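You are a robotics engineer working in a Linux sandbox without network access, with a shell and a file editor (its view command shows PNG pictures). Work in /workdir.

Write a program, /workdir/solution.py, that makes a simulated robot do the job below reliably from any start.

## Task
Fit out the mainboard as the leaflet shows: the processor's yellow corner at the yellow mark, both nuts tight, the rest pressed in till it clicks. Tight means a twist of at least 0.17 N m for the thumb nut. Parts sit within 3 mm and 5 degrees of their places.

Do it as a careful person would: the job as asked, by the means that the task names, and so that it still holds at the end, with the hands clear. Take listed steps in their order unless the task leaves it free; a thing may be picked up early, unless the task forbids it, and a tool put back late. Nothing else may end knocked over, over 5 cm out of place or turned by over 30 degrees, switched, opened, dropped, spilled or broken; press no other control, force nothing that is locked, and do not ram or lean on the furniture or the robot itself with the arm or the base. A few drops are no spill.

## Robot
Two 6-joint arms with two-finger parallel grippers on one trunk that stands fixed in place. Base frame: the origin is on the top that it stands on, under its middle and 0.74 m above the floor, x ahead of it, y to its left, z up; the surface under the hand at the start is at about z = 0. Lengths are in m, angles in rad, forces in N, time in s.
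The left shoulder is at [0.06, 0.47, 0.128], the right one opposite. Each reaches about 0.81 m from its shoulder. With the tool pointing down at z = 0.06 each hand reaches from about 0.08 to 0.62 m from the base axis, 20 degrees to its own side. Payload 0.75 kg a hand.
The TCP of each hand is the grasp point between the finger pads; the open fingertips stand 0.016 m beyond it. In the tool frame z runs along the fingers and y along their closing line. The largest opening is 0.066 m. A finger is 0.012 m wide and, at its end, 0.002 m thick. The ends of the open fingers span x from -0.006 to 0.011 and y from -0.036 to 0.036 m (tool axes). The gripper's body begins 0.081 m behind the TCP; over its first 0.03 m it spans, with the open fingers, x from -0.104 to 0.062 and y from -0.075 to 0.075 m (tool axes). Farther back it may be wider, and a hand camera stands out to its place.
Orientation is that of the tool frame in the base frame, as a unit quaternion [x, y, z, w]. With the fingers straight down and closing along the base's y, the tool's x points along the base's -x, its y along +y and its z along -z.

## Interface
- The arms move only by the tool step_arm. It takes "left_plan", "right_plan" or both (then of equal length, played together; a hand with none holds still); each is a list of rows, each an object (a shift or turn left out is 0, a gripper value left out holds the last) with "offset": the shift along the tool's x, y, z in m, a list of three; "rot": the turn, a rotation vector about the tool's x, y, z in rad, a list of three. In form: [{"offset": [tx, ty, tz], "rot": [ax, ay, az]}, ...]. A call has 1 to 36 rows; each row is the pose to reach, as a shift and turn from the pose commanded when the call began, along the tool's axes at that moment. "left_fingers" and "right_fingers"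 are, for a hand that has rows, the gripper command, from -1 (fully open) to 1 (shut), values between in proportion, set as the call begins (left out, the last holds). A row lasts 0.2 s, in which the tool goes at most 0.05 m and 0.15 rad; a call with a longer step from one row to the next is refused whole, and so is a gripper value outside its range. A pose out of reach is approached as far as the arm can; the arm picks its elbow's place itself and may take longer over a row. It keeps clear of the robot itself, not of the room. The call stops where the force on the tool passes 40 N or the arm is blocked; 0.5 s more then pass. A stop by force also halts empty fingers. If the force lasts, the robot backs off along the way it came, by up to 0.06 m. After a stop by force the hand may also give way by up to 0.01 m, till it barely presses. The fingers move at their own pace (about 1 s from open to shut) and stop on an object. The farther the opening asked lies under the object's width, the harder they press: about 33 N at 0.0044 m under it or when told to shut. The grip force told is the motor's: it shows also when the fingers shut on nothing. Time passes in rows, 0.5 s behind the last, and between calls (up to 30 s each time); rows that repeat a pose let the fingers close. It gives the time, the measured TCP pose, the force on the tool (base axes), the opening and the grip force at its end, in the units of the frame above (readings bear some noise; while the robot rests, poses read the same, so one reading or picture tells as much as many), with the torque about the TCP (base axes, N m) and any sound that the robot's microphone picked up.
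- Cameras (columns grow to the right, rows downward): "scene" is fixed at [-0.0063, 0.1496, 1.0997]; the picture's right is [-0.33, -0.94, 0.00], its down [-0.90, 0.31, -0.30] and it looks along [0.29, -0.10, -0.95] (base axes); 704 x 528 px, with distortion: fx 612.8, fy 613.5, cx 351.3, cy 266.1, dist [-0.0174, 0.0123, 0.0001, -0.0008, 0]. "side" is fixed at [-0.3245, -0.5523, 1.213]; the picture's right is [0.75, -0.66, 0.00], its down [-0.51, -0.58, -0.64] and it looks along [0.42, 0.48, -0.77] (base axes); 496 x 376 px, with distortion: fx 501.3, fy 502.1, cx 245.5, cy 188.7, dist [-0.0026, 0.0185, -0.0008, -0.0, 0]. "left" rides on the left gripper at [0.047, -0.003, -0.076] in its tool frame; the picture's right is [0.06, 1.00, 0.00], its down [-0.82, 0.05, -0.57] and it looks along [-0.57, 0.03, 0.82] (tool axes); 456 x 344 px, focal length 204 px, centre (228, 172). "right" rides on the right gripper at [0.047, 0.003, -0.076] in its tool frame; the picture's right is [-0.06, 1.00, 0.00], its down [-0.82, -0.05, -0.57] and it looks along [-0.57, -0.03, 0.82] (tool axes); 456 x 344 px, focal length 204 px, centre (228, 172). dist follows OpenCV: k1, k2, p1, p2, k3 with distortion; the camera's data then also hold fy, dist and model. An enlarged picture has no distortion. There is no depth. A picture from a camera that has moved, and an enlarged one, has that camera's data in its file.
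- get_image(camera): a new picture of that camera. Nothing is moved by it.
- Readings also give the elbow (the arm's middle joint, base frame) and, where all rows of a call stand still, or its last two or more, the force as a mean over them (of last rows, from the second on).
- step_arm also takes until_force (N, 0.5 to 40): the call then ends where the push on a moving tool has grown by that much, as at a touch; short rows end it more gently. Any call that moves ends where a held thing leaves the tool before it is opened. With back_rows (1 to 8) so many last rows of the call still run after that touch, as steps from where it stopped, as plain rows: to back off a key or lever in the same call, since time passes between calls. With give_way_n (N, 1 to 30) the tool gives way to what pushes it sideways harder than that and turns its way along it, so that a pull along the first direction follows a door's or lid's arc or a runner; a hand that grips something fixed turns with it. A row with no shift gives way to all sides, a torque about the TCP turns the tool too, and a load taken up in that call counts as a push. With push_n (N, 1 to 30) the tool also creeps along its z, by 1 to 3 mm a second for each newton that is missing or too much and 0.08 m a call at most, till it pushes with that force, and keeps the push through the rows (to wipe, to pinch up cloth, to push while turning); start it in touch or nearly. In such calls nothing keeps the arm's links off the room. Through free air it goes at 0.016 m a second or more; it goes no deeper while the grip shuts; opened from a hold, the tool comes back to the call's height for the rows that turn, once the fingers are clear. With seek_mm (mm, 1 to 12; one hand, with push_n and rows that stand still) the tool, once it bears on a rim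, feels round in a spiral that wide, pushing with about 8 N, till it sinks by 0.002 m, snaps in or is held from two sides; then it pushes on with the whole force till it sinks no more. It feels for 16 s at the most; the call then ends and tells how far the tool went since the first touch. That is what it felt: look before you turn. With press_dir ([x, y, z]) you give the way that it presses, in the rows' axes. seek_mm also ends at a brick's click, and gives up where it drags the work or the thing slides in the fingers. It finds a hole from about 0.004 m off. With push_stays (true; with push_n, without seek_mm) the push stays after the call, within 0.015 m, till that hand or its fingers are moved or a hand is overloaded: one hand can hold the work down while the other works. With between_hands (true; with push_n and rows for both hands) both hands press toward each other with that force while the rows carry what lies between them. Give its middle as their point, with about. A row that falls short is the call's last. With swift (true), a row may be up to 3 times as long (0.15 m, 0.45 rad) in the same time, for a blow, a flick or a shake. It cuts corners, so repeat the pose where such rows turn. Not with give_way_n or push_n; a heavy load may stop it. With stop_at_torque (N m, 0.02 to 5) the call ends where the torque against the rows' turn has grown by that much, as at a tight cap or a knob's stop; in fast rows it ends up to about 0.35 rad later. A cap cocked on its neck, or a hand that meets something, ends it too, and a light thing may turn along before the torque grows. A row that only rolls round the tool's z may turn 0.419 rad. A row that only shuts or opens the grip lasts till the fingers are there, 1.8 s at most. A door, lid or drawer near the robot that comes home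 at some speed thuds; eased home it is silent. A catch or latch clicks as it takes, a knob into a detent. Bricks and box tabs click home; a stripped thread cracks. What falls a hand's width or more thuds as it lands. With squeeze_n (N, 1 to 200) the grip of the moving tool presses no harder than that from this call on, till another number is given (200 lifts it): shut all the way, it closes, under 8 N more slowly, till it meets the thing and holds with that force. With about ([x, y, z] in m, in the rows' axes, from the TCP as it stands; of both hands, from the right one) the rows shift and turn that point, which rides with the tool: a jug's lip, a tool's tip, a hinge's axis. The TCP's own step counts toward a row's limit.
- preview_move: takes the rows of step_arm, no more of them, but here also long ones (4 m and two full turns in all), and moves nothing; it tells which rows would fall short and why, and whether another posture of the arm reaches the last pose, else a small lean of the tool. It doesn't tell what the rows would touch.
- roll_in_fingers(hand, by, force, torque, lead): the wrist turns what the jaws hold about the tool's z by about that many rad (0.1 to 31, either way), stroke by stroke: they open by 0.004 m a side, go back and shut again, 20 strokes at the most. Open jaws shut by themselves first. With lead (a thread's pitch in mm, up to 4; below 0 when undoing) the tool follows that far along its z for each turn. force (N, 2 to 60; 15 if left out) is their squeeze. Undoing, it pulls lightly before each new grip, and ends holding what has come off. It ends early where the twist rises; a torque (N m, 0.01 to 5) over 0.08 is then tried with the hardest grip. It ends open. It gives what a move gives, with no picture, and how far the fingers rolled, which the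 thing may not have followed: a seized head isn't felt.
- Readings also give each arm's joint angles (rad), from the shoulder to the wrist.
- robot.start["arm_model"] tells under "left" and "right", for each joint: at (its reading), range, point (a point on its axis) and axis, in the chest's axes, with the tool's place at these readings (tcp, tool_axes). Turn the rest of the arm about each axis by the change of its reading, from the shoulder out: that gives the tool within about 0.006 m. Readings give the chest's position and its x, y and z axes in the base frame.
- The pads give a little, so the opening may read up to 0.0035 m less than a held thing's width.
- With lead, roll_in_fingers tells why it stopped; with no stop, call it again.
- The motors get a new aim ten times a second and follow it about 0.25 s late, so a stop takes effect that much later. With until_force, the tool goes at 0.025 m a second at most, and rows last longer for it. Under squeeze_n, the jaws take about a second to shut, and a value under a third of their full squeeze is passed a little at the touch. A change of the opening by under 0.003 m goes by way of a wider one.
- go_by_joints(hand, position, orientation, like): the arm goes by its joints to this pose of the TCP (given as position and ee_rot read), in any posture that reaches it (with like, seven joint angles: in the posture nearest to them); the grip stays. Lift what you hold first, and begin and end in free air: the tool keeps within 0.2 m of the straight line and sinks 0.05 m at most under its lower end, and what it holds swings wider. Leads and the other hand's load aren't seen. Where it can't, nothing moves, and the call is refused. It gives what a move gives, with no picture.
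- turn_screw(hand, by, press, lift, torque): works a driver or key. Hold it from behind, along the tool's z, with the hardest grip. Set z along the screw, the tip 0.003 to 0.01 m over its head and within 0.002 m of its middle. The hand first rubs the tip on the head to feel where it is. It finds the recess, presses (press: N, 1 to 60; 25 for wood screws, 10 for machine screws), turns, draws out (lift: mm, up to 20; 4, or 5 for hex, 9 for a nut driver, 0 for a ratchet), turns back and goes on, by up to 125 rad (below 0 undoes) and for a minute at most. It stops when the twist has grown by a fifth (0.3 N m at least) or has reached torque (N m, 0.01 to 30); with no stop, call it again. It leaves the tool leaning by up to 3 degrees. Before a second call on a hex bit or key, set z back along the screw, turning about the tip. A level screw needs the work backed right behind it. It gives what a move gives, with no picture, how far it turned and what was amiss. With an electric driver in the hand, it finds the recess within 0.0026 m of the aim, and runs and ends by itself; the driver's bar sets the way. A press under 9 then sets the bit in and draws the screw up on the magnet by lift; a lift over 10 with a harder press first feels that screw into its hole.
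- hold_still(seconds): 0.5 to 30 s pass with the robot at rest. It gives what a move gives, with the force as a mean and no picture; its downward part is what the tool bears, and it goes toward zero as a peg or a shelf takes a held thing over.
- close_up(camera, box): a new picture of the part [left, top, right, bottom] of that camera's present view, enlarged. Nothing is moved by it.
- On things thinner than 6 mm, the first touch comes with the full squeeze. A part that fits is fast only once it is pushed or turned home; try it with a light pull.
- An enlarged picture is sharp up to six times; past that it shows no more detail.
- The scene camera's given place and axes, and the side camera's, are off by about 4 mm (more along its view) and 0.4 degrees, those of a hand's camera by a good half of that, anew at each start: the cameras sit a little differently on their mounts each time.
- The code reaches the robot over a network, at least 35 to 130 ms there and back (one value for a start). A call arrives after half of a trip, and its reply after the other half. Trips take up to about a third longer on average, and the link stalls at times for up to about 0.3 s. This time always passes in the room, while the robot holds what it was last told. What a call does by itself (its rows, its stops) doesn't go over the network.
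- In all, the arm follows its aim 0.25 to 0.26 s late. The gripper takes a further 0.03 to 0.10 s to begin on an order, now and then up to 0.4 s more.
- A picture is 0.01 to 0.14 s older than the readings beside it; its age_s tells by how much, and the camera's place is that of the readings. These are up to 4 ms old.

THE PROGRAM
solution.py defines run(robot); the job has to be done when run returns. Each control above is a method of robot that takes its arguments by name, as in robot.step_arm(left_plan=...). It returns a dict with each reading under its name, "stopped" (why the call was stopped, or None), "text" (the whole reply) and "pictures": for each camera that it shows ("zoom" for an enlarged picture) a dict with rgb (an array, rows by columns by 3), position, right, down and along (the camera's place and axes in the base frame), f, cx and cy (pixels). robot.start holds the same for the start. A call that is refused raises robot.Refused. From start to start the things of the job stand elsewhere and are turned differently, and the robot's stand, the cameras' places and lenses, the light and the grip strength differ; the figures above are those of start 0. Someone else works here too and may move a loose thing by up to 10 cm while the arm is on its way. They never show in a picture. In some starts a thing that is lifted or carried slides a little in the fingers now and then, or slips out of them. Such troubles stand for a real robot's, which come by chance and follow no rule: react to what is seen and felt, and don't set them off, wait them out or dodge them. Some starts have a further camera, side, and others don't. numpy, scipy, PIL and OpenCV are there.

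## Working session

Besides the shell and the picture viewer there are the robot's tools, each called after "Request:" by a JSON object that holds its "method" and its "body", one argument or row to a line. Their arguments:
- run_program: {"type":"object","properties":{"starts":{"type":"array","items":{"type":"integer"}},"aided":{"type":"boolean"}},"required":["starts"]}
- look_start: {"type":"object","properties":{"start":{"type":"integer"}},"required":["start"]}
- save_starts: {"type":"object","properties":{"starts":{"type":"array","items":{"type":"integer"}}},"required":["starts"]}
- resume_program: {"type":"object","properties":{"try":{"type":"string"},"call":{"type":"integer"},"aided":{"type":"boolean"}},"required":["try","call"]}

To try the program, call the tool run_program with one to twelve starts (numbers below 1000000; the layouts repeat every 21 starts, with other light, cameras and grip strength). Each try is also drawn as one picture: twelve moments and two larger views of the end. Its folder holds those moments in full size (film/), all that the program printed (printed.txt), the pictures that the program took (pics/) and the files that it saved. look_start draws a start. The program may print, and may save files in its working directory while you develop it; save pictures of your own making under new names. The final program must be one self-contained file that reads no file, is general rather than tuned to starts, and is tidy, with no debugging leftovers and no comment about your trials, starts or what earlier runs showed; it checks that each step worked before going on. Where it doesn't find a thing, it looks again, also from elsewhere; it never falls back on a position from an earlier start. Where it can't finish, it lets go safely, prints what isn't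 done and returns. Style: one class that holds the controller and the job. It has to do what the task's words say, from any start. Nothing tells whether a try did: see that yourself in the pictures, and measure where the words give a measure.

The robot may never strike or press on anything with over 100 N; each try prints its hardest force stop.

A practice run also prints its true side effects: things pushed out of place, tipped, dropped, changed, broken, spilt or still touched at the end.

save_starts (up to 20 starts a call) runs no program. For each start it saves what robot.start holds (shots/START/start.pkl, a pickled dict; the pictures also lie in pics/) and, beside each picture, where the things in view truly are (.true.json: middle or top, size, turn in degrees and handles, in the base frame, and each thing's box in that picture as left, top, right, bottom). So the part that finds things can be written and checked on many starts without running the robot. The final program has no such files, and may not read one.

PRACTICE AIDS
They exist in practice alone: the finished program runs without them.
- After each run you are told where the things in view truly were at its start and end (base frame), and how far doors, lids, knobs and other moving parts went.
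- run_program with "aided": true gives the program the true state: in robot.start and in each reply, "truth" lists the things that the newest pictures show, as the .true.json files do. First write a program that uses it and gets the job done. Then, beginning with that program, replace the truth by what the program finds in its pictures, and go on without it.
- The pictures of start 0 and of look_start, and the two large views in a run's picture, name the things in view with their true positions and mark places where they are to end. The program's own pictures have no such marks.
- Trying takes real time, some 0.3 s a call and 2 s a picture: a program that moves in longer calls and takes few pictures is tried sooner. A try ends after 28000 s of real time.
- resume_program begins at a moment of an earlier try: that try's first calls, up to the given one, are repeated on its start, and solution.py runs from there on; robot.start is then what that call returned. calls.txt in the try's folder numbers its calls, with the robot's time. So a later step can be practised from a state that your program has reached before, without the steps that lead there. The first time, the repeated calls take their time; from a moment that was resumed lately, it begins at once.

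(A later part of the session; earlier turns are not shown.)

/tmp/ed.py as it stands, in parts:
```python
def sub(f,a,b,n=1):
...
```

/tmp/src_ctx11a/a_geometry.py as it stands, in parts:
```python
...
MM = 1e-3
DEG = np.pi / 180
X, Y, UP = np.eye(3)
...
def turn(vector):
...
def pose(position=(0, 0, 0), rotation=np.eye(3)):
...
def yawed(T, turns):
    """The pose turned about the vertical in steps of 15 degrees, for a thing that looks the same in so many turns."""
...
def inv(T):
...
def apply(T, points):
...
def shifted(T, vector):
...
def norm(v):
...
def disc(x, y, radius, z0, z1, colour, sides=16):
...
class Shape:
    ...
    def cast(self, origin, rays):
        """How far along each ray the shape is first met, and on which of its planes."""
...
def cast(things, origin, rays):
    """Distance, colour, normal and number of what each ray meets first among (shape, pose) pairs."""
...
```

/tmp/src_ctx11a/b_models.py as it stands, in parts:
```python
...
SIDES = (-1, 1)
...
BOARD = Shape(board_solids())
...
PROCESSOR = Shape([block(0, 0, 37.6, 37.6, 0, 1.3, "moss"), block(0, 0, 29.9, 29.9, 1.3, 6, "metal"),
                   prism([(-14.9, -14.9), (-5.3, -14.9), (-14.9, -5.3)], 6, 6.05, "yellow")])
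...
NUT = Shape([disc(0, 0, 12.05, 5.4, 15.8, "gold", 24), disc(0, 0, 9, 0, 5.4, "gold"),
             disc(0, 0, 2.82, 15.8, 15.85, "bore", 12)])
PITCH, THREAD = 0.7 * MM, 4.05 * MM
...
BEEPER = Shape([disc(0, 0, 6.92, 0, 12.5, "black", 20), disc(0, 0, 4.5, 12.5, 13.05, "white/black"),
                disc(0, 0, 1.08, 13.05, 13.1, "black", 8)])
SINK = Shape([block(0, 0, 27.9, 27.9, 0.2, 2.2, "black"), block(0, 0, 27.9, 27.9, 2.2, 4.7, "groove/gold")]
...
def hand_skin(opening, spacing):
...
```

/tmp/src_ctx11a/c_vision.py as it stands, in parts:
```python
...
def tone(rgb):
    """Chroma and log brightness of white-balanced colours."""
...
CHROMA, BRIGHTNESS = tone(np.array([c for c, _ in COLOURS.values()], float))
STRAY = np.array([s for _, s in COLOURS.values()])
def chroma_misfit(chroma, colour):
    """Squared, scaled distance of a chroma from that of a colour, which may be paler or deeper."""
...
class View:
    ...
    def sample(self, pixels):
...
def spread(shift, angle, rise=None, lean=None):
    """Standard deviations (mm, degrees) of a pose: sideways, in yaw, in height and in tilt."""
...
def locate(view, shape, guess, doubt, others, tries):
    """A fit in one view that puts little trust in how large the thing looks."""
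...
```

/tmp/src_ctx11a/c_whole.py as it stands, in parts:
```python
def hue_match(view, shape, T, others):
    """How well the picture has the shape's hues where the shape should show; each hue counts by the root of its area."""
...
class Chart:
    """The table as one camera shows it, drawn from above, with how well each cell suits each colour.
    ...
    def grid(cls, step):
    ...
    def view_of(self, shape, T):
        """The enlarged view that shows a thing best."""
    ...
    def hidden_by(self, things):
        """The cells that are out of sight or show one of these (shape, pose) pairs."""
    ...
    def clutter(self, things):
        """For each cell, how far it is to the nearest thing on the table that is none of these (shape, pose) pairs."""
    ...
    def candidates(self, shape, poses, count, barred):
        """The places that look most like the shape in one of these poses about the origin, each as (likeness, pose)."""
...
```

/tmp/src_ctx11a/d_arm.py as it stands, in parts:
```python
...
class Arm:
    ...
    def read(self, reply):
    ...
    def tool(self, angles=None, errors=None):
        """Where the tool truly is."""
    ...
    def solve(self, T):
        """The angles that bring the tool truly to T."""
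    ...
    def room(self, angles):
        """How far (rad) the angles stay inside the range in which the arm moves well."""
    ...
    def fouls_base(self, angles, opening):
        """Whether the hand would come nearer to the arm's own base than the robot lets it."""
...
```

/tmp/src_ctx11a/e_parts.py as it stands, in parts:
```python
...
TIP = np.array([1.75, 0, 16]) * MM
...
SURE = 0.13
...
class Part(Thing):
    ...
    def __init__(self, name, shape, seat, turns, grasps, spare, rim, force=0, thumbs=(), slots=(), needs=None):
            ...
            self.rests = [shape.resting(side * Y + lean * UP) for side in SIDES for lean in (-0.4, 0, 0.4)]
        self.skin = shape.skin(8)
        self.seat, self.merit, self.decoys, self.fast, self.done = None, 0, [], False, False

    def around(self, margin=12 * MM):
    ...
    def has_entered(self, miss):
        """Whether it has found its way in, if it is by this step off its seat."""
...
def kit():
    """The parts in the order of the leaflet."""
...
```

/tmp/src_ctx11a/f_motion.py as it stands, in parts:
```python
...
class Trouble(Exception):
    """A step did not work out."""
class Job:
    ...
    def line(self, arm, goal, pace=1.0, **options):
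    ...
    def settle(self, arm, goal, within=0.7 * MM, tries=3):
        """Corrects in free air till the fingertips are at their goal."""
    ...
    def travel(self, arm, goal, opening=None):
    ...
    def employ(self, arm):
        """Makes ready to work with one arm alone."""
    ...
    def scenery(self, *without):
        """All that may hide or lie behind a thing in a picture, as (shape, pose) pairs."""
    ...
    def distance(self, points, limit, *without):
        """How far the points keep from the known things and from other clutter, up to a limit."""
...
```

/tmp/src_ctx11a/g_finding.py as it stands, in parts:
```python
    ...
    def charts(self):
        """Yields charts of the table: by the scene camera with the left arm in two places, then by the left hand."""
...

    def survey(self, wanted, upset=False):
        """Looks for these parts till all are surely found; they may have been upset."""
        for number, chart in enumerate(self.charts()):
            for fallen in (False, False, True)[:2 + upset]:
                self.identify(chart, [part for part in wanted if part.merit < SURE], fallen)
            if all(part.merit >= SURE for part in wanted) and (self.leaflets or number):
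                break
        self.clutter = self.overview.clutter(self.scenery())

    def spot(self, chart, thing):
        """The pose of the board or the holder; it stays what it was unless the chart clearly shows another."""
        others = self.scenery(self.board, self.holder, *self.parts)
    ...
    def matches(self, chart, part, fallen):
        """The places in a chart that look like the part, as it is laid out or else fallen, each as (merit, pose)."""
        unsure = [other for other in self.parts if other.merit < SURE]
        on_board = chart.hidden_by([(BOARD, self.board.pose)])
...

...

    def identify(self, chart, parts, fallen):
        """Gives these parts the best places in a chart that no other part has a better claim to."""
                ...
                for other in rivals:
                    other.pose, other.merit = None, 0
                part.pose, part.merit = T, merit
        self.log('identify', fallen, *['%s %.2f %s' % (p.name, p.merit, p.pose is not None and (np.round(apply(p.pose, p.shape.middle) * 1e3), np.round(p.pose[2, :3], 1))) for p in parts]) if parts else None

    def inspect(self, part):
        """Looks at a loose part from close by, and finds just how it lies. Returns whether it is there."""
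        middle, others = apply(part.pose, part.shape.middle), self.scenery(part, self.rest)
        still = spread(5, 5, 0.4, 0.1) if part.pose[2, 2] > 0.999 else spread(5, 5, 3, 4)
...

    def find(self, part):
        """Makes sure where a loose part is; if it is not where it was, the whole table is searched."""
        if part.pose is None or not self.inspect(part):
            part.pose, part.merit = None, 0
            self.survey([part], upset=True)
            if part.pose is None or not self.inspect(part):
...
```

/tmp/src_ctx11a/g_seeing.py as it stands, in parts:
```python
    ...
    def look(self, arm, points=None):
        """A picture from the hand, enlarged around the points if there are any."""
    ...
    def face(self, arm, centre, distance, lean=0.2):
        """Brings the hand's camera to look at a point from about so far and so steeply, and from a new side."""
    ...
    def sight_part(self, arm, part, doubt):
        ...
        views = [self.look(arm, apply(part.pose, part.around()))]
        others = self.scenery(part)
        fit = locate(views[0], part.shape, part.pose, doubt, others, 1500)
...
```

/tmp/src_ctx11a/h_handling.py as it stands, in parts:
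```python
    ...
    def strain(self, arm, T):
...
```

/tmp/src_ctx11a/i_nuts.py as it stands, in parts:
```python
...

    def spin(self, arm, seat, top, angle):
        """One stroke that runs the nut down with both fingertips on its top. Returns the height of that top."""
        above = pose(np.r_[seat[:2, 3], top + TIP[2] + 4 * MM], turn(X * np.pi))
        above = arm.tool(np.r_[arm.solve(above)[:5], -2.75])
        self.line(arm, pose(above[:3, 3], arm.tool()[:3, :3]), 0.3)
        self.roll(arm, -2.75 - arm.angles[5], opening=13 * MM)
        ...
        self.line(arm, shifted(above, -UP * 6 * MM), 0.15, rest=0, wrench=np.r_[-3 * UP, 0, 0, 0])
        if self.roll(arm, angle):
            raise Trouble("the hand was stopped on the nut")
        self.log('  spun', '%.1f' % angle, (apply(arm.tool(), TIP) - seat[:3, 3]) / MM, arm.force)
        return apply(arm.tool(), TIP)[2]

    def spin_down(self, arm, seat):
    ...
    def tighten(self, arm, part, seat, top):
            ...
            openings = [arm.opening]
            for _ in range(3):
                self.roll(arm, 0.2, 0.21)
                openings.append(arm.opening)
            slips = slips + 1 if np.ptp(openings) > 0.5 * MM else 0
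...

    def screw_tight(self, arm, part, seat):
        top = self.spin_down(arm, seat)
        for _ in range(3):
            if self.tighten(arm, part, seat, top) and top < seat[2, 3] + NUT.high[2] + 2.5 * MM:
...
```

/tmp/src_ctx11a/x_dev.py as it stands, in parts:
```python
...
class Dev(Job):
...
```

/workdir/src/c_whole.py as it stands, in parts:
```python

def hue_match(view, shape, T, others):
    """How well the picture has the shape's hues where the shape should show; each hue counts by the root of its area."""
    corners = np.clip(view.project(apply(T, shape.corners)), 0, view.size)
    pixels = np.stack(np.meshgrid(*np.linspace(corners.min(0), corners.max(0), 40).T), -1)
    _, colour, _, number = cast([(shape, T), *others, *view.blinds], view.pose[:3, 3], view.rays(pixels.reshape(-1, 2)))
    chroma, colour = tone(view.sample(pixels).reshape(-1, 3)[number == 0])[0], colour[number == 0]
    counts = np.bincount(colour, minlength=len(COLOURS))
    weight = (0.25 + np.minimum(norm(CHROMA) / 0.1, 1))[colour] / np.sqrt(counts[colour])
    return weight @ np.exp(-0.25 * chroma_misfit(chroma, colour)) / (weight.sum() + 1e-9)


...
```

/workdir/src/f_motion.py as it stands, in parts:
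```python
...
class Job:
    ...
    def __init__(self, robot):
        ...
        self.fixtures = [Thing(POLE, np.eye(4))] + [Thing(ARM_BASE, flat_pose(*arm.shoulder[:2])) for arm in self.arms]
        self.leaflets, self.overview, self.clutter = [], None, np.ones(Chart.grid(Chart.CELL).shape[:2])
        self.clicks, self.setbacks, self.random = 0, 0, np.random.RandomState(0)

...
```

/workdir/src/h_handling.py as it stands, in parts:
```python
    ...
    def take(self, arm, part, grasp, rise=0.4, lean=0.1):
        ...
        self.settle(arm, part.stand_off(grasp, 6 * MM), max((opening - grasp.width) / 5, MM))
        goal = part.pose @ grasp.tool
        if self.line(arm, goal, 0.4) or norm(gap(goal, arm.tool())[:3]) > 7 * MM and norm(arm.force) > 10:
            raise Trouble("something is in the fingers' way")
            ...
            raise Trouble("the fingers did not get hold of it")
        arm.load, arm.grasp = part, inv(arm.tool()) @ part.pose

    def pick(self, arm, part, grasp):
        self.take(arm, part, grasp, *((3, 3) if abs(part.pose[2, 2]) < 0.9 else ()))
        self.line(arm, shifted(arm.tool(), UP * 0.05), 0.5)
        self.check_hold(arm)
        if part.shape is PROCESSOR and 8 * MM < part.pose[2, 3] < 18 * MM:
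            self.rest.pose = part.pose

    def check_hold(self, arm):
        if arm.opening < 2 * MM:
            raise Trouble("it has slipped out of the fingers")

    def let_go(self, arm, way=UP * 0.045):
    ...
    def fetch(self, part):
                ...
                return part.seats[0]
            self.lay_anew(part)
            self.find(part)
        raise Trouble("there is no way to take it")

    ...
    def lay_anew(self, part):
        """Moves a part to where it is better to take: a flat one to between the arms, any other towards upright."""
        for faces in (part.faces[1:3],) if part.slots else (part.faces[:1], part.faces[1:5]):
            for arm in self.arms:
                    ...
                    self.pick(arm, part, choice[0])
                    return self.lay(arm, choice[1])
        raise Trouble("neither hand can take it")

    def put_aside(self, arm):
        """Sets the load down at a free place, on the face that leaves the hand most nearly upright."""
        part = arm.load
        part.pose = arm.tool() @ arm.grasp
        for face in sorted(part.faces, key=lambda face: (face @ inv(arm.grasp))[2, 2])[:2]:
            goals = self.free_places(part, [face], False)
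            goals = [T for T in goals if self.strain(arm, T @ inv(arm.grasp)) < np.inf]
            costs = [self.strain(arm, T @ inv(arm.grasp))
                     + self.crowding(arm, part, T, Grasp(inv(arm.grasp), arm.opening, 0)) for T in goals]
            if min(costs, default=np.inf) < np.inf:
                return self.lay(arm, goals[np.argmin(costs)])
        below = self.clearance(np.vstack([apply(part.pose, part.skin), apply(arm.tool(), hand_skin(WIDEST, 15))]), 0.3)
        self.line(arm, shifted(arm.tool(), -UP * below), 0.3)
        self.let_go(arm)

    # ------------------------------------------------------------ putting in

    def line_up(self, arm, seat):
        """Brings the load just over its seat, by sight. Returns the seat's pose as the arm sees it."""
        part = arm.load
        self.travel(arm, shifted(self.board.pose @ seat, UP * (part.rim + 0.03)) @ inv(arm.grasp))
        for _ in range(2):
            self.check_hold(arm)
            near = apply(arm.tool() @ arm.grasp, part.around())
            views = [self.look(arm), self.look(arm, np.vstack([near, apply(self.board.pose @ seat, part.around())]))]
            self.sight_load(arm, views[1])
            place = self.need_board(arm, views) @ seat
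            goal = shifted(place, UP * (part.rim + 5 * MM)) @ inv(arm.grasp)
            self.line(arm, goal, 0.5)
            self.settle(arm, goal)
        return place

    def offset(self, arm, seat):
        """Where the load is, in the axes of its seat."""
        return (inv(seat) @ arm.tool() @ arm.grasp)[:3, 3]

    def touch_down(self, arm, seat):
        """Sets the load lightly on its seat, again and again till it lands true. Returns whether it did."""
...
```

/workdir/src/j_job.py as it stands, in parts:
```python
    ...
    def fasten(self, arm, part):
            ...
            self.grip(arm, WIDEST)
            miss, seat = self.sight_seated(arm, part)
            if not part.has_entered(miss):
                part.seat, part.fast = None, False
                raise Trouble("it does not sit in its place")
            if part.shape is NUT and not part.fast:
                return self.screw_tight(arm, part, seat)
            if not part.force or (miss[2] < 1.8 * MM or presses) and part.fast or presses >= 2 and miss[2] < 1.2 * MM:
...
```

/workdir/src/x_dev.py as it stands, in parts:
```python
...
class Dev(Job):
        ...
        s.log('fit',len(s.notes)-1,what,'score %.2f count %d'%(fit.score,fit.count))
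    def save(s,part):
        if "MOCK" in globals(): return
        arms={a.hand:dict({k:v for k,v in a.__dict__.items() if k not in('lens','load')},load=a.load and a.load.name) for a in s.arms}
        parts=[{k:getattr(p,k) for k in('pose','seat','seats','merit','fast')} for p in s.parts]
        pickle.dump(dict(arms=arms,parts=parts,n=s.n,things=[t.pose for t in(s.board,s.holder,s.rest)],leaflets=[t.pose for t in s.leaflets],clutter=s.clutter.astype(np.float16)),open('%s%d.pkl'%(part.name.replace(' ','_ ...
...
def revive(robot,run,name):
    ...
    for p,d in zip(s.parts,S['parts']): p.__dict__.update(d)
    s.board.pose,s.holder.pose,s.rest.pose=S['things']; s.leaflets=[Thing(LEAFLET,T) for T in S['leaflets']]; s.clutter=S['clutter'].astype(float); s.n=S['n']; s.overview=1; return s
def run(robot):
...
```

```bash
cd /workdir; grep -h "SEATED.*nut" runs/03[789]_start*/log.txt | python3 -c "
import sys,re
print(' '.join('%s:%s'%(re.findall(r'-?\d+\.?\d*',l.split('nut')[1])[0],re.findall(r'-?\d+\.?\d*',l.split('nut')[1])[3]) for l in sys.stdin))"; sed -n 73,110p tools/mock.py; cat /tmp/sum.sh
```

```text
0.78:3.51 0.50:3.97 0.87:0.7 0.58:1.63 0.71:3.66 0.51:3.63 0.58:0.65 0.48:0.67 0.54:4.74 0.63:3.43 0.67:1.21 0.56:0.3 0.64:3.93 0.48:4.46 0.71:0.18 0.52:0.7 0.70:3.83 0.55:4.24 0.00:0. 0.47:-0.04 0.60:-0.84 0.76:3.75 0.35:4.74 0.59:0.16 0.41:-0.18 0.70:3.37 0.55:2.94 0.00:0. 0.43:0.56 0.70:0.8 0.81:3.42 0.49:3.67 0.28:-0.58 0.66:-0.13 0.25:-0.24 0.13:-0.03 0.53:0.51 0.00:0. 0.51:1.82 0.76:0.05 0.67:3.95 0.43:4.78 0.62:0.27 0.59:0.06 0.00:0. 0.38:0.33 0.95:0.69 0.50:0.66 0.33:0.98 0.62:3.65 0.35:4.41 0.66:-0.23 0.59:-0.03 0.68:0.7 0.53:0.38 0.89:0.53 0.51:0.37 0.76:3.47 0.49:3.44 0.00:0. 0.40:-1.17 0.92:0.08 0.49:3.36 0.48:0.41 0.56:-1.35 0.02:0.68 0.57:0.49 0.57:0.43
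def play(i):
    m=Mock(i)
    class Oracle:
        def __init__(s,views,shape,guess,spread,others=(),tries=0):
            c=[x[1] for x in m.things if x[0] is shape and norm((x[1]-guess)[:3,3])<.03]; s.pose=guess; s.score=.8*bool(c); s.count=99; s.state=np.zeros(spread.shape[1]); s.covariance=np.diag([.2*MM]*3+[.2*DEG]*3)**2
            if c:
                T=min(c,key=lambda T:norm((T-guess)[:3,3])); n={NUT:12,BEEPER:12,FAN:4,SINK:2,COOLER:2,STICK:2}.get(shape,1)
                s.pose=min((T@flat_pose(0,0,0,2*np.pi*k/n) for k in range(n)),key=lambda T:norm(gap(T,guess)[3:]))
    def survey(s,wanted,upset=False):
        s.park(s.right); s.park(s.left); s.place_board(m.board[1]); s.log('SURVEY'); s.overview=1
        if s.holder.pose is None: s.holder.pose=[x[1] for x in m.things if x[0] is STICK][0]@pose((-.046,-.03,-.005)); s.leaflets=[Thing(LEAFLET,flat_pose(.62,.18))]
        for p in wanted:
            c=[x[1] for x in m.things if x[0] is p.shape and not any(q.pose is not None and norm((q.pose-x[1])[:3,3])<.004 for q in s.parts)]
            if c: p.pose,p.merit=c[0],1
    def tighten(s,arm,part,seat,top): return True
    def spin_down(s,arm,seat):
        for x in m.things:
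            if x[0] is NUT and norm((x[1]-seat)[:2,3])<.004: x[1][2,3]=.034
        return .049
    G['Job'].survey=survey; G['Job'].tighten=tighten; G['Job'].spin_down=spin_down; G['hue_match']=lambda *a:1
    if os.environ.get('UPSET'):
        rs=np.random.RandomState(i)
        for x in m.things:
            if x[0] in(COOLER,NUT,BEEPER,FAN,SINK,STICK,MEMORY) and rs.rand()<.6:
                while True:
                    T=flat_pose(rs.uniform(.12,.45),rs.uniform(0,.45),0,rs.uniform(0,6.3))@x[0].resting([Y,-Y,X,UP][rs.randint(2 if x[0] in(MEMORY,STICK) else 4) if x[0] not in(FAN,COOLER) else [2,3][rs.randint(2)]])
                    if norm(T[:2,3]-(.06,.47))>.2 and all(y is x or y[0].distance(apply(inv(y[1]),apply(T,x[0].skin(8))*(1,1,0)+UP*.005),.025)>=.025 for y in m.things) and norm(T[:2,3]-[y[1] for y in m.things if y[0] is STICK][0][:2,3]-(0,.04))>.13: break
                x[1]=T; print('upset',x[2],np.round(T[2,:3]),np.round(T[:2,3],2))
    G['Fit']=Oracle; G['MOCK']=m; os.makedirs(f'/tmp/mock{i}',exist_ok=True); os.chdir(f'/tmp/mock{i}'); t=time.time(); G['run'](m)
    print('mock',i,'sim %.0f s, cpu %.0f s'%(m.t,time.time()-t)); return m
if __name__=='__main__':
    for i in sys.argv[1:]: play(int(i))
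cd /workdir; for i in "$@"; do OMP_NUM_THREADS=1 python3 tools/mock.py $i 2>&1 | tr '\n' ';' | cut -c1-600; echo;  grep -E "TROU|Error|recover|File" /tmp/mock$i/log.txt | sed 's/\[[^]]*\]//' | uniq -c | head -6 | cut -c1-200; done
```

```bash
cd /workdir; cat > /tmp/e1.py <<'E'
exec(open('/tmp/ed.py').read())
# ---- vision
sub('c_vision.py','''def hue_match(view, shape, T, others):
    """How well the picture has the shape's hues where the shape should show; each hue counts by the root of its area."""
''','''def hue_match(view, shape, T, others, shades=False):
    """How well the picture has the shape's hues, and if asked its shades, where the shape should show.

    Each colour counts by the root of its area.
    """
''')
sub('c_vision.py','''    chroma, colour = tone(view.sample(pixels).reshape(-1, 3)[number == 0])[0], colour[number == 0]
''','''    chroma, bright = tone(view.sample(pixels).reshape(-1, 3))
    misfit = chroma_misfit(chroma, colour)
    if shades:
        excess = bright - BRIGHTNESS[colour]
        misfit += ((excess - np.median(excess)) / STRAY[colour]) ** 2
    misfit, colour = misfit[number == 0], colour[number == 0]
''')
sub('c_vision.py','''    return weight @ np.exp(-0.25 * chroma_misfit(chroma, colour)) / (weight.sum() + 1e-9)
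''','''    return weight @ np.exp(-0.25 * misfit) / (weight.sum() + 1e-9)


def appraise(view, shape, guess, doubt, others):
    """The pose near a guess that suits the view best, with its merit by edges and colours."""
    fit = locate(view, shape, guess, doubt, others, 800)
    return fit.score * hue_match(view, shape, fit.pose, others, True), fit.pose


def shortlist(view, shape, guesses, others):
    """The few poses that suit a view best, as (merit, pose), from many rough guesses."""
    guesses = sorted(guesses, key=lambda T: -hue_match(view, shape, T, others, True))[:36]
    found = sorted((appraise(view, shape, T, spread(6, 8, 4, 8), others) for T in guesses), key=lambda f: -f[0])[:8]
    return [max(first, appraise(view, shape, first[1], spread(2, 4, 4, 12), others), key=lambda f: f[0]) for first in found]


def cross_check(first, second, shape, guess, others):
    """Finds in a second view how far from the first a thing is that was seen there. Returns its merit and pose."""
    sight = apply(guess, shape.middle) - first.pose[:3, 3]
    doubt = np.c_[spread(1.2, 2, 1, 6), np.r_[sight / norm(sight) * 9 * MM, 0, 0, 0]]
    merit, T = appraise(second, shape, guess, doubt, others)
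    return (merit + appraise(first, shape, T, spread(1.2, 0.7), others)[0]) / 2, T
''')
sub('b_models.py','''             disc(0, 0, 2.82, 15.8, 15.85, "bore", 12)])''','''             disc(0, 0, 2.82, 15.8, 15.85, "bore", 12), disc(0, 0, 2.82, -0.05, 0, "bore", 12)])''')
sub('b_models.py','''disc(0, 0, 1.08, 13.05, 13.1, "black", 8)])''','''disc(0, 0, 1.08, 13.05, 13.1, "black", 8), disc(0, 0, 1.3, -0.05, 0, "navy", 8)])''')
# ---- parts
sub('e_parts.py','''        self.skin = shape.skin(8)
        self.seat, self.merit, self.decoys, self.fast, self.done = None, 0, [], False, False
''','''        self.falls = [self.faces[k] for k in (0, 5, 1, 3, 2, 4)[:2 + max(4 // turns, 1)]]
        self.skin = shape.skin(8)
        self.seat, self.merit, self.decoys, self.fast, self.upset, self.misses = None, 0, [], False, False, 0

    def lies(self, faces):
        """The poses about the origin in which it lies on one of these faces."""
        return [T for face in faces for T in yawed(face, len(self.seats) if abs(face[2, 2]) > 0.9 else 1)]

    def lose(self):
        self.pose, self.merit = None, 0
''')
# ---- finding
sub('g_finding.py','''    def survey(self, wanted, upset=False):
        """Looks for these parts till all are surely found; they may have been upset."""
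        for number, chart in enumerate(self.charts()):
            for fallen in (False, False, True)[:2 + upset]:
                self.identify(chart, [part for part in wanted if part.merit < SURE], fallen)
''','''    def survey(self, wanted, lost=False):
        """Looks for these parts till all are surely found; lost ones may have fallen over."""
        for number, chart in enumerate(self.charts()):
            for fallen in (False, lost):
                self.identify(chart, [part for part in wanted if part.merit < SURE or part.upset], fallen)
''')
sub('g_finding.py','''        self.clutter = self.overview.clutter(self.scenery())
''','''        self.clutter = self.overview.clutter(self.scenery())
        if self.strangers is None:
            self.strangers = self.clutter == 0
''')
sub('f_motion.py','''        self.leaflets, self.overview, self.clutter = [], None, np.ones(Chart.grid(Chart.CELL).shape[:2])
''','''        self.leaflets, self.overview, self.strangers = [], None, None
        self.clutter = np.ones(Chart.grid(Chart.CELL).shape[:2])
''')
s=open('src/g_finding.py').read()
a=s.index('        unsure = [other for other in self.parts if other.merit < SURE]'); b=s.index('    def identify(')
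s=s[:a]+'''        unsure = [part] + [other for other in self.parts if other.merit < SURE]
        beds = [self.board, self.holder] + [self.rest] * (part.shape is PROCESSOR)
        on_board = chart.hidden_by([(BOARD, self.board.pose)])
        barred = chart.hidden_by(self.scenery(*beds, *unsure) + part.decoys)
        if part.upset and self.setbacks < 3:
            barred |= self.strangers
        lies = part.lies(part.falls if fallen else part.rests)
        guesses = chart.candidates(part.shape, lies, 5, barred | on_board)
        if fallen:
            guesses += chart.candidates(part.shape, lies, 3, barred | ~on_board)
        guesses = [(likeness, self.perched(part, T, chart.eye),
                    spread(4, 6, 4, 8) if fallen or T[2, 2] < 0.9 else spread(4, 6, 0.4, 0.1)) for likeness, T in guesses]
        if self.holder.pose is not None and not fallen:
            guesses += [(0.8, self.holder.pose @ slot, spread(1.5, 1, 0.4, 0.5)) for slot in part.slots]
        others, found = self.scenery(*unsure), []
        for likeness, T, doubt in guesses:
            view = chart.view_of(part.shape, T)
            fit = locate(view, part.shape, T, doubt, others, 600)
            found.append((likeness * fit.score * hue_match(view, part.shape, fit.pose, others), fit.pose))
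        return found

    def perched(self, part, T, eye):
        """A part's pose on the table, moved towards the eye till it rests on the board or the holder, if it is over one."""
        middle = apply(T, part.shape.middle)
        beds = [(thing.shape, thing.pose) for thing in (self.board, self.holder) if thing.pose is not None]
        level = np.clip(1 - cast(beds, np.r_[middle[:2], 1], -UP[None])[0][0], 0, 0.027)
        return shifted(T, (eye - middle) * level / (eye - middle)[2])

'''+s[b:]
a=s.index('    def find(self, part):')
s=s[:a]+'''    def study(self, part):
        """Finds how a part lies that may have fallen, from above and from aside. Returns whether it is there."""
        arm, shape, others = self.left, part.shape, self.scenery(part)
        middle, floor = apply(part.pose, shape.middle), apply(part.pose, shape.corners)[:, 2].min()
        self.face(arm, middle, 0.17)
        above = self.look(arm, apply(part.pose, part.around(0.025)))
        guesses = [shifted(T, (*middle[:2], max(floor, 0))) for T in part.lies(part.falls)]
        found = [appraise(above, shape, part.pose, spread(4, 6), others)] + shortlist(above, shape, guesses, others)
        merit, best = max(found, key=lambda f: f[0])
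        self.keep(part, 'above', above, others, found)
        if merit < 0.15:
            return False
        for lean in (0.7, 0.55):
            self.face(arm, apply(best, shape.middle), 0.17, lean)
            aside = self.look(arm, apply(best, part.around(0.02)))
            merit, T = max((cross_check(above, aside, shape, T, others) for _, T in found), key=lambda f: f[0])
            self.keep(part, 'aside', aside, others, [(merit, T)])
            if merit > 0.27:
                part.pose, part.merit, part.upset = T, 1, True
                return True
        return False

    def confirm(self, part):
        return part.pose is not None and (not part.upset and self.inspect(part) or self.study(part))

    def find(self, part):
        """Makes sure where a loose part is; if it is not where it was, the whole table is searched."""
        if not self.confirm(part):
            part.lose()
            self.survey([part], lost=True)
            if not self.confirm(part):
                part.decoys = [] if part.pose is None else part.decoys + [(part.shape, part.pose)]
                part.lose()
                raise Trouble("it is nowhere to be seen")
'''
s=s.replace("self.scenery(part, self.rest)","self.scenery(part)").replace("                    other.pose, other.merit = None, 0\n","                    other.lose()\n")
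open('src/g_finding.py','w').write(s)
sub('g_seeing.py','''            part.pose, part.merit = None, 0
''','''            part.lose()
''')
# ---- handling
sub('h_handling.py','''        goal = part.pose @ grasp.tool
        if self.line(arm, goal, 0.4)''','''        goal, part.upset, part.misses = part.pose @ grasp.tool, True, part.misses + 1
        if self.line(arm, goal, 0.4)''')
sub('h_handling.py','''        arm.load, arm.grasp = part, inv(arm.tool()) @ part.pose

    def pick(self, arm, part, grasp):
        self.take(arm, part, grasp, *((3, 3) if abs(part.pose[2, 2]) < 0.9 else ()))
        self.line(arm, shifted(arm.tool(), UP * 0.05), 0.5)
        self.check_hold(arm)
        if part.shape is PROCESSOR and 8 * MM < part.pose[2, 3] < 18 * MM:
            self.rest.pose = part.pose
''','''        arm.load, arm.grasp, part.misses = part, inv(arm.tool()) @ part.pose, 0

    def pick(self, arm, part, grasp):
        self.take(arm, part, grasp, *((1, 1.5) if part.upset else (3, 3) if abs(part.pose[2, 2]) < 0.9 else ()))
        if part.shape is PROCESSOR and self.rest.pose is None and 8 * MM < part.pose[2, 3] < 18 * MM:
            self.rest.pose = part.pose
        self.line(arm, shifted(arm.tool(), UP * 0.05), 0.5)
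        self.check_hold(arm)
''')
sub('h_handling.py','''        for _ in range(3):
            choice = self.choose_grasp(self.left, part, part.grasps, goals)
''','''        if part.misses >= 2 and self.shove(part):
            self.find(part)
        for _ in range(4):
            choice = self.choose_grasp(self.left, part, part.grasps, goals)
''')
sub('h_handling.py','''            self.lay_anew(part)
            self.find(part)
''','''            if not (self.lay_anew(part) or self.shove(part)):
                break
            self.find(part)
''')
sub('h_handling.py','''        """Moves a part to where it is better to take: a flat one to between the arms, any other towards upright."""
''','''        """Moves a flat part to between the arms, or turns any other towards upright. Returns whether that can be done."""
''')
sub('h_handling.py','''                    return self.lay(arm, choice[1])
        raise Trouble("neither hand can take it")
''','''                    self.lay(arm, choice[1])
                    return True
        return False

    def shoves(self, part):
        """Yields (worth, arm, tool, opening, shift) for each way to push a part along to where it has more room."""
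        skin, middle = apply(part.pose, part.skin), apply(part.pose, part.shape.middle)
        tip = max(skin[:, 2].min() + 2 * MM, middle[2] - 4 * MM)
        for across, way, _ in np.swapaxes(turn(UP * np.arange(24)[:, None] * np.pi / 12), 1, 2):
            rooms = np.array([self.distance(skin + way * k / 100 + UP * 2 * MM, 0.03, part) for k in range(12)])
            rooms = rooms[np.cumprod(rooms > np.clip(rooms[0] - MM, -3.5 * MM, MM)) > 0]
            if not len(rooms) or rooms.max() < rooms[0] + 5 * MM:
                continue
            opening = np.clip(0.4 * np.ptp(skin @ across), 4 * MM, 0.04)
            back = ((middle - skin) @ way)[abs((skin - middle) @ across) < opening / 2 + 8 * MM].max()
            start, shift = np.r_[(middle - way * (back + 0.01))[:2], tip], way * (rooms.argmax() / 100 + 5 * MM)
            for arm, side, lean in itertools.product(self.arms, SIDES, (0, 0.3, -0.15)):
                R = turn(across * lean) @ np.array([way * side, across * side, -UP]).T
                path = shifted(pose(start - R @ TIP, R), np.linspace(0 * shift, shift, 6))
                clear = min(self.distance(apply(T, hand_skin(opening, 5)), 5 * MM, part) for T in path)
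                if clear > 0 and not any(arm.fouls_base(angles, opening) for angles in arm.solve(path)):
                    worth = (rooms.max() + 4 * clear) / MM - 60 * norm(shift) - 3 * self.strain(arm, path).max()
                    yield worth, arm, path[0], opening, shift

    def shove(self, part):
        """Pushes a part that is hemmed in to where it has more room. Returns whether that can be done."""
        worth, *best = max(self.shoves(part), key=lambda shove: shove[0], default=[-np.inf])
        if worth == -np.inf:
            return False
        arm, start, opening, shift = best
        self.log('SHOVE', arm.hand, part.name, '%.0f' % worth, shift * 1e3, opening)
        self.employ(arm)
        self.travel(arm, shifted(start, UP * 0.045), opening)
        self.settle(arm, shifted(start, UP * 0.045))
        self.line(arm, start, 0.3)
        self.line(arm, shifted(start, shift), 0.2)
        self.line(arm, shifted(arm.tool(), UP * 0.05 - shift / norm(shift) * 0.01), 0.5)
        part.pose, part.upset, part.misses = shifted(part.pose, shift * (1 - 5 * MM / norm(shift))), True, 0
        self.employ(self.left)
        return True
''')
# ---- nuts
sub('i_nuts.py','''    def spin(self, arm, seat, top, angle):
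        """One stroke that runs the nut down with both fingertips on its top. Returns the height of that top."""
        above = pose(np.r_[seat[:2, 3], top + TIP[2] + 4 * MM], turn(X * np.pi))
        above = arm.tool(np.r_[arm.solve(above)[:5], -2.75])
''','''    def wound_back(self, arm, seat, height):
        """The tool's pose with the fingertips at this height over a stud, and the wrist turned all the way back."""
        return arm.tool(np.r_[arm.solve(pose(np.r_[seat[:2, 3], height + TIP[2]], turn(X * np.pi)))[:5], -2.75])

    def spin(self, arm, seat, top, angle):
        """One stroke that runs the nut down with both fingertips on its top. Returns the height of that top."""
        above = self.wound_back(arm, seat, top + 4 * MM)
''')
sub('i_nuts.py','''        if self.roll(arm, angle):
            raise Trouble("the hand was stopped on the nut")
        self.log('  spun', '%.1f' % angle, (apply(arm.tool(), TIP) - seat[:3, 3]) / MM, arm.force)
        return apply(arm.tool(), TIP)[2]
''','''        stopped, tip = self.roll(arm, angle), apply(arm.tool(), TIP)
        self.log('  spun', '%.1f' % angle, (tip - seat[:3, 3]) / MM, arm.force)
        if stopped or norm(tip[:2] - seat[:2, 3]) > 0.02:
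            raise Trouble("it does not turn under the fingers")
        return tip[2]
''')
sub('i_nuts.py','''    def screw_tight(self, arm, part, seat):
        top = self.spin_down(arm, seat)
''','''    def screw_tight(self, arm, part, seat, height):
        """Screws down a nut that was seen this high over its seat."""
        top = seat[2, 3] + NUT.high[2] + max(height, 0)
        self.travel(arm, self.wound_back(arm, seat, top + 0.035), 13 * MM)
        if height > 2 * MM:
            top = self.spin_down(arm, seat)
        else:
            self.line(arm, self.wound_back(arm, seat, top + 3 * MM), 0.3)
''')
sub('j_job.py','''            miss, seat = self.sight_seated(arm, part)
            if not part.has_entered(miss):
''','''            miss, seat = self.sight_seated(arm, part)
            if not part.has_entered(miss):
                self.face(arm, apply(part.pose, part.shape.middle), 0.17, 0.35)
                miss, seat = self.sight_seated(arm, part)
            if not part.has_entered(miss):
''')
sub('j_job.py','self.screw_tight(arm, part, seat)','self.screw_tight(arm, part, seat, miss[2])')
sub('j_job.py','''            if arm.opening < 2 * MM:
                arm.load = None
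''','''            if arm.load and arm.opening < 2 * MM:
                arm.load.lose()
                arm.load = None
''')
sub('x_dev.py','''    def save(s,part):''','''    def keep(s,part,what,view,others,found):
        m,T=max(found,key=lambda f:f[0]); F=type('F',(),dict(pose=T,score=m,count=0)); s.note(what+' '+part.name,s.left,[view],F,others); s.notes[-1]['guess']=part.pose
        s.log('  ',what,' '.join('%.2f'%f[0] for f in found),'mid',apply(T,part.shape.middle)*1e3,'tilt %.0f'%(np.arccos(np.clip(T[2,2],-1,1))/DEG))
    def save(s,part):''')
sub('x_dev.py',"('pose','seat','seats','merit','fast')","('pose','seat','seats','merit','fast','upset')")
sub('x_dev.py',"s.clutter=S['clutter'].astype(float);","s.clutter=S['clutter'].astype(float); s.strangers=s.clutter==0;")
sub('/workdir/tools/mock.py','upset=False','lost=False')
E
python3 /tmp/e1.py && python3 tools/build.py src/x_dev.py && cat /tmp/o3.py | head -30
```

```text
Traceback (most recent call last):
  File "/tmp/e1.py", line 3, in <module>
    sub('c_vision.py','''def hue_match(view, shape, T, others):
    ~~~^^^^^^^^^^^^^^^^^^^^^^^^^^^^^^^^^^^^^^^^^^^^^^^^^^^^^^^^
  File "<string>", line 3, in sub
AssertionError: ('/workdir/src/c_vision.py', 'def hue_match(view, shape, T, others):\n    """How well the picture has the shape\'s hues where the shape should show; each hue counts by the root of its area."""\n')
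```

```bash
cd /workdir; sed -i "s/sub('c_vision.py'/sub('c_whole.py'/" /tmp/e1.py; grep -n "def hue_match\|def locate" src/*.py; python3 /tmp/e1.py && python3 tools/build.py src/x_dev.py && cat /tmp/o3.py | head -30
```

```text
src/c_vision.py:216:def locate(view, shape, guess, doubt, others, tries):
src/c_whole.py:3:def hue_match(view, shape, T, others):
2007 lines
import sys,pickle; sys.path.insert(0,'/workdir')
from solution import *
import os; os.chdir('/tmp')
class R: pass
for run in sys.argv[1:]:
  L=pickle.load(open(f'/workdir/runs/{run}/log.pkl','rb'))
  for name,k in (('network card',8),('sound card',9)):
    s=revive(R(),run,name.replace(' ','_')+'0'); p=s.parts[k]
    p.pose=[n for n in L['notes'] if n['what']=='inspect '+name][0]['pose']
    ends=[g._replace(cost=g.cost+1.2*(abs(g.tool[0,2])<0.05)) for g in p.spare if abs(apply(g.tool,TIP)[0])>0.03 and g.tool[0,2]*g.tool[0,3]<0.003]
    meeting=pose((0.27,0,0.12),turn(-X*np.pi/4)@turn(UP*np.pi*(p.pose[2,1]>0)))
    for tag,c in (('direct',s.choose_grasp(s.left,p,p.grasps,[s.board.pose@p.seats[0]])),('right',s.choose_grasp(s.right,p,ends,[meeting])),('left-lay',s.choose_grasp(s.left,p,p.spare,s.free_places(p,p.faces[1:3],True)))):
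        if c:
            g=c[0]; o,cl=s.elbow_room(p,p.pose@g.tool,g.width)
            print(run,name,tag,apply(g.tool,TIP)*1e3,g.tool[:3,2],'cost %.1f open %.0f clear %.1f low %.1f'%(g.cost,o/MM,cl/MM,apply(p.pose@g.tool,hand_skin(o,5))[:,2].min()/MM))
```

```bash
cd /workdir; cat > /tmp/t1.py <<'E'
exec(open('/workdir/tools/nv.py').read().split("if __name__")[0])
cases={'039_start15':[35,74,88,91],'039_start19':[26,90,149],'039_start7':[36,37,61,165,184],'039_start16':[53,55,77,210,235]}
TN={'nut':'thumb nut','fan':'cooler fan','module':'memory module','cooler':'processor cooler','stick':'boot stick','beeper':'beeper','sink':'chip heat sink'}
ims=[];lab=[]
for run,ids in cases.items():
    L=load(run)
    for i in ids:
        n=L['notes'][i]; part=[p for p in kit() if n['what'].endswith(p.name)][0]; v=mkview(n['views'][0]); others=others_of(n); sh=part.shape
        mid=apply(n['pose'],sh.middle); t0=time.time()
        tr=[t for k,t in L['truth'][TN[part.name.split()[-1]]] if abs(k-n['n'])<=1]; tr=min(tr,key=lambda t:norm(np.array(t['centre'])-mid)) if tr else None
        floor=0 if mid[2]<.03 else apply(n['pose'],sh.corners)[:,2].min()
        f=shortlist(v,sh,[shifted(T,(*mid[:2],floor)) for T in part.lies(part.falls)],others)
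        f.sort(key=lambda x:-x[0])
        print(run,i,part.name,'truth',tr and (tr['centre'],tr['tilt']),'%.1fs'%(time.time()-t0),' '.join('%.2f/%.0f'%(m,np.arccos(np.clip(T[2,2],-1,1))/DEG) for m,T in f),apply(f[0][1],sh.middle)*1e3)
        ims.append(draw(v,[(sh,f[0][1])],others)); lab.append('%s %d %.2f'%(run[-2:],i,f[0][0]))
save(ims,6,w=300,labels=lab)
E
OMP_NUM_THREADS=1 python3 /tmp/t1.py
```

```text
039_start15 35 first nut truth ([0.405, 0.21, 0.008], 0) 1.4s 0.84/174 0.83/174 0.83/4 0.82/6 0.46/115 0.46/68 0.44/75 0.43/90 [398.25 218.32  13.06]
039_start15 74 fan truth ([0.292, 0.346, 0.008], 0) 2.6s 0.47/2 0.47/2 0.47/2 0.47/2 0.28/4 0.26/5 0.19/177 0.19/178 [285.13 355.55   8.48]
039_start15 88 first memory module truth ([0.307, 0.052, 0.006], 78) 4.0s 0.39/78 0.38/85 0.37/88 0.29/99 0.29/99 0.29/98 0.06/94 0.06/15 [299.57  59.37   5.09]
039_start15 91 first memory module truth ([0.307, 0.052, 0.006], 78) 3.6s 0.49/79 0.49/79 0.48/81 0.34/80 0.34/80 0.33/94 0.14/96 0.09/18 [299.88  59.67   4.99]
039_start19 26 cooler truth ([0.188, 0.084, 0.021], 0) 3.1s 0.55/2 0.53/1 0.37/6 0.37/7 0.33/3 0.33/8 0.27/1 0.25/8 [190.35  82.36  19.25]
039_start19 90 second memory module truth ([0.374, -0.02, 0.02], 90) 3.1s 0.28/8 0.28/9 0.26/93 0.26/9 0.19/5 0.18/5 0.16/9 0.11/175 [378.16 -29.81  19.72]
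039_start19 149 boot stick truth ([0.355, -0.03, 0.025], 90) 1.6s 0.66/9 0.63/13 0.63/15 0.56/86 0.56/85 0.18/83 0.17/89 0.17/176 [356.4  -24.41  21.69]
039_start7 36 first nut truth ([0.293, 0.428, 0.008], 0) 1.4s 0.28/86 0.27/88 0.21/81 0.21/95 0.21/83 0.20/86 0.19/95 0.19/170 [306.19 354.39  17.42]
039_start7 37 first nut truth ([0.293, 0.428, 0.008], 0) 1.3s 0.44/86 0.38/90 0.37/86 0.36/91 0.34/86 0.33/98 0.32/98 0.30/88 [301.69 358.84  14.08]
039_start7 61 beeper truth ([0.441, 0.163, 0.007], 0) 1.4s 0.63/5 0.59/6 0.26/88 0.24/92 0.24/85 0.20/85 0.19/93 0.18/92 [444.64 155.66   6.31]
039_start7 165 boot stick truth ([0.184, 0.037, 0.004], 90) 1.9s 0.75/88 0.75/89 0.74/89 0.70/14 0.67/9 0.60/93 0.44/92 0.42/91 [186.48  29.89   3.21]
039_start7 184 first nut truth ([0.309, 0.192, 0.042], 0) 1.4s 0.34/85 0.34/85 0.30/170 0.28/81 0.27/81 0.25/173 0.23/9 0.23/83 [147.89 119.16  17.9 ]
039_start16 53 beeper truth ([0.306, 0.28, 0.007], 180) 1.4s 0.42/178 0.42/178 0.31/94 0.31/91 0.30/98 0.30/93 0.29/101 0.29/90 [304.19 289.2    6.37]
039_start16 55 beeper truth ([0.306, 0.28, 0.007], 180) 1.6s 0.71/178 0.70/178 0.52/90 0.52/87 0.52/98 0.50/94 0.50/90 0.50/88 [304.94 288.22   5.52]
039_start16 77 fan truth ([0.267, 0.43, 0.008], 0) 2.7s 0.48/0 0.48/0 0.48/0 0.45/2 0.26/9 0.25/179 0.25/179 0.25/179 [264.56 438.42   6.94]
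039_start16 210 second memory module truth ([0.203, 0.01, 0.004], 90) 3.8s 0.59/89 0.59/89 0.59/89 0.59/89 0.45/89 0.45/89 0.45/89 0.44/89 [202.73  18.82   3.3 ]
039_start16 235 beeper truth ([0.154, -0.009, 0.007], 180) 0.7s 0.81/178 0.81/177 0.61/97 0.58/95 0.56/92 0.54/92 0.53/93 0.53/91 [153.38   0.18   6.66]
```

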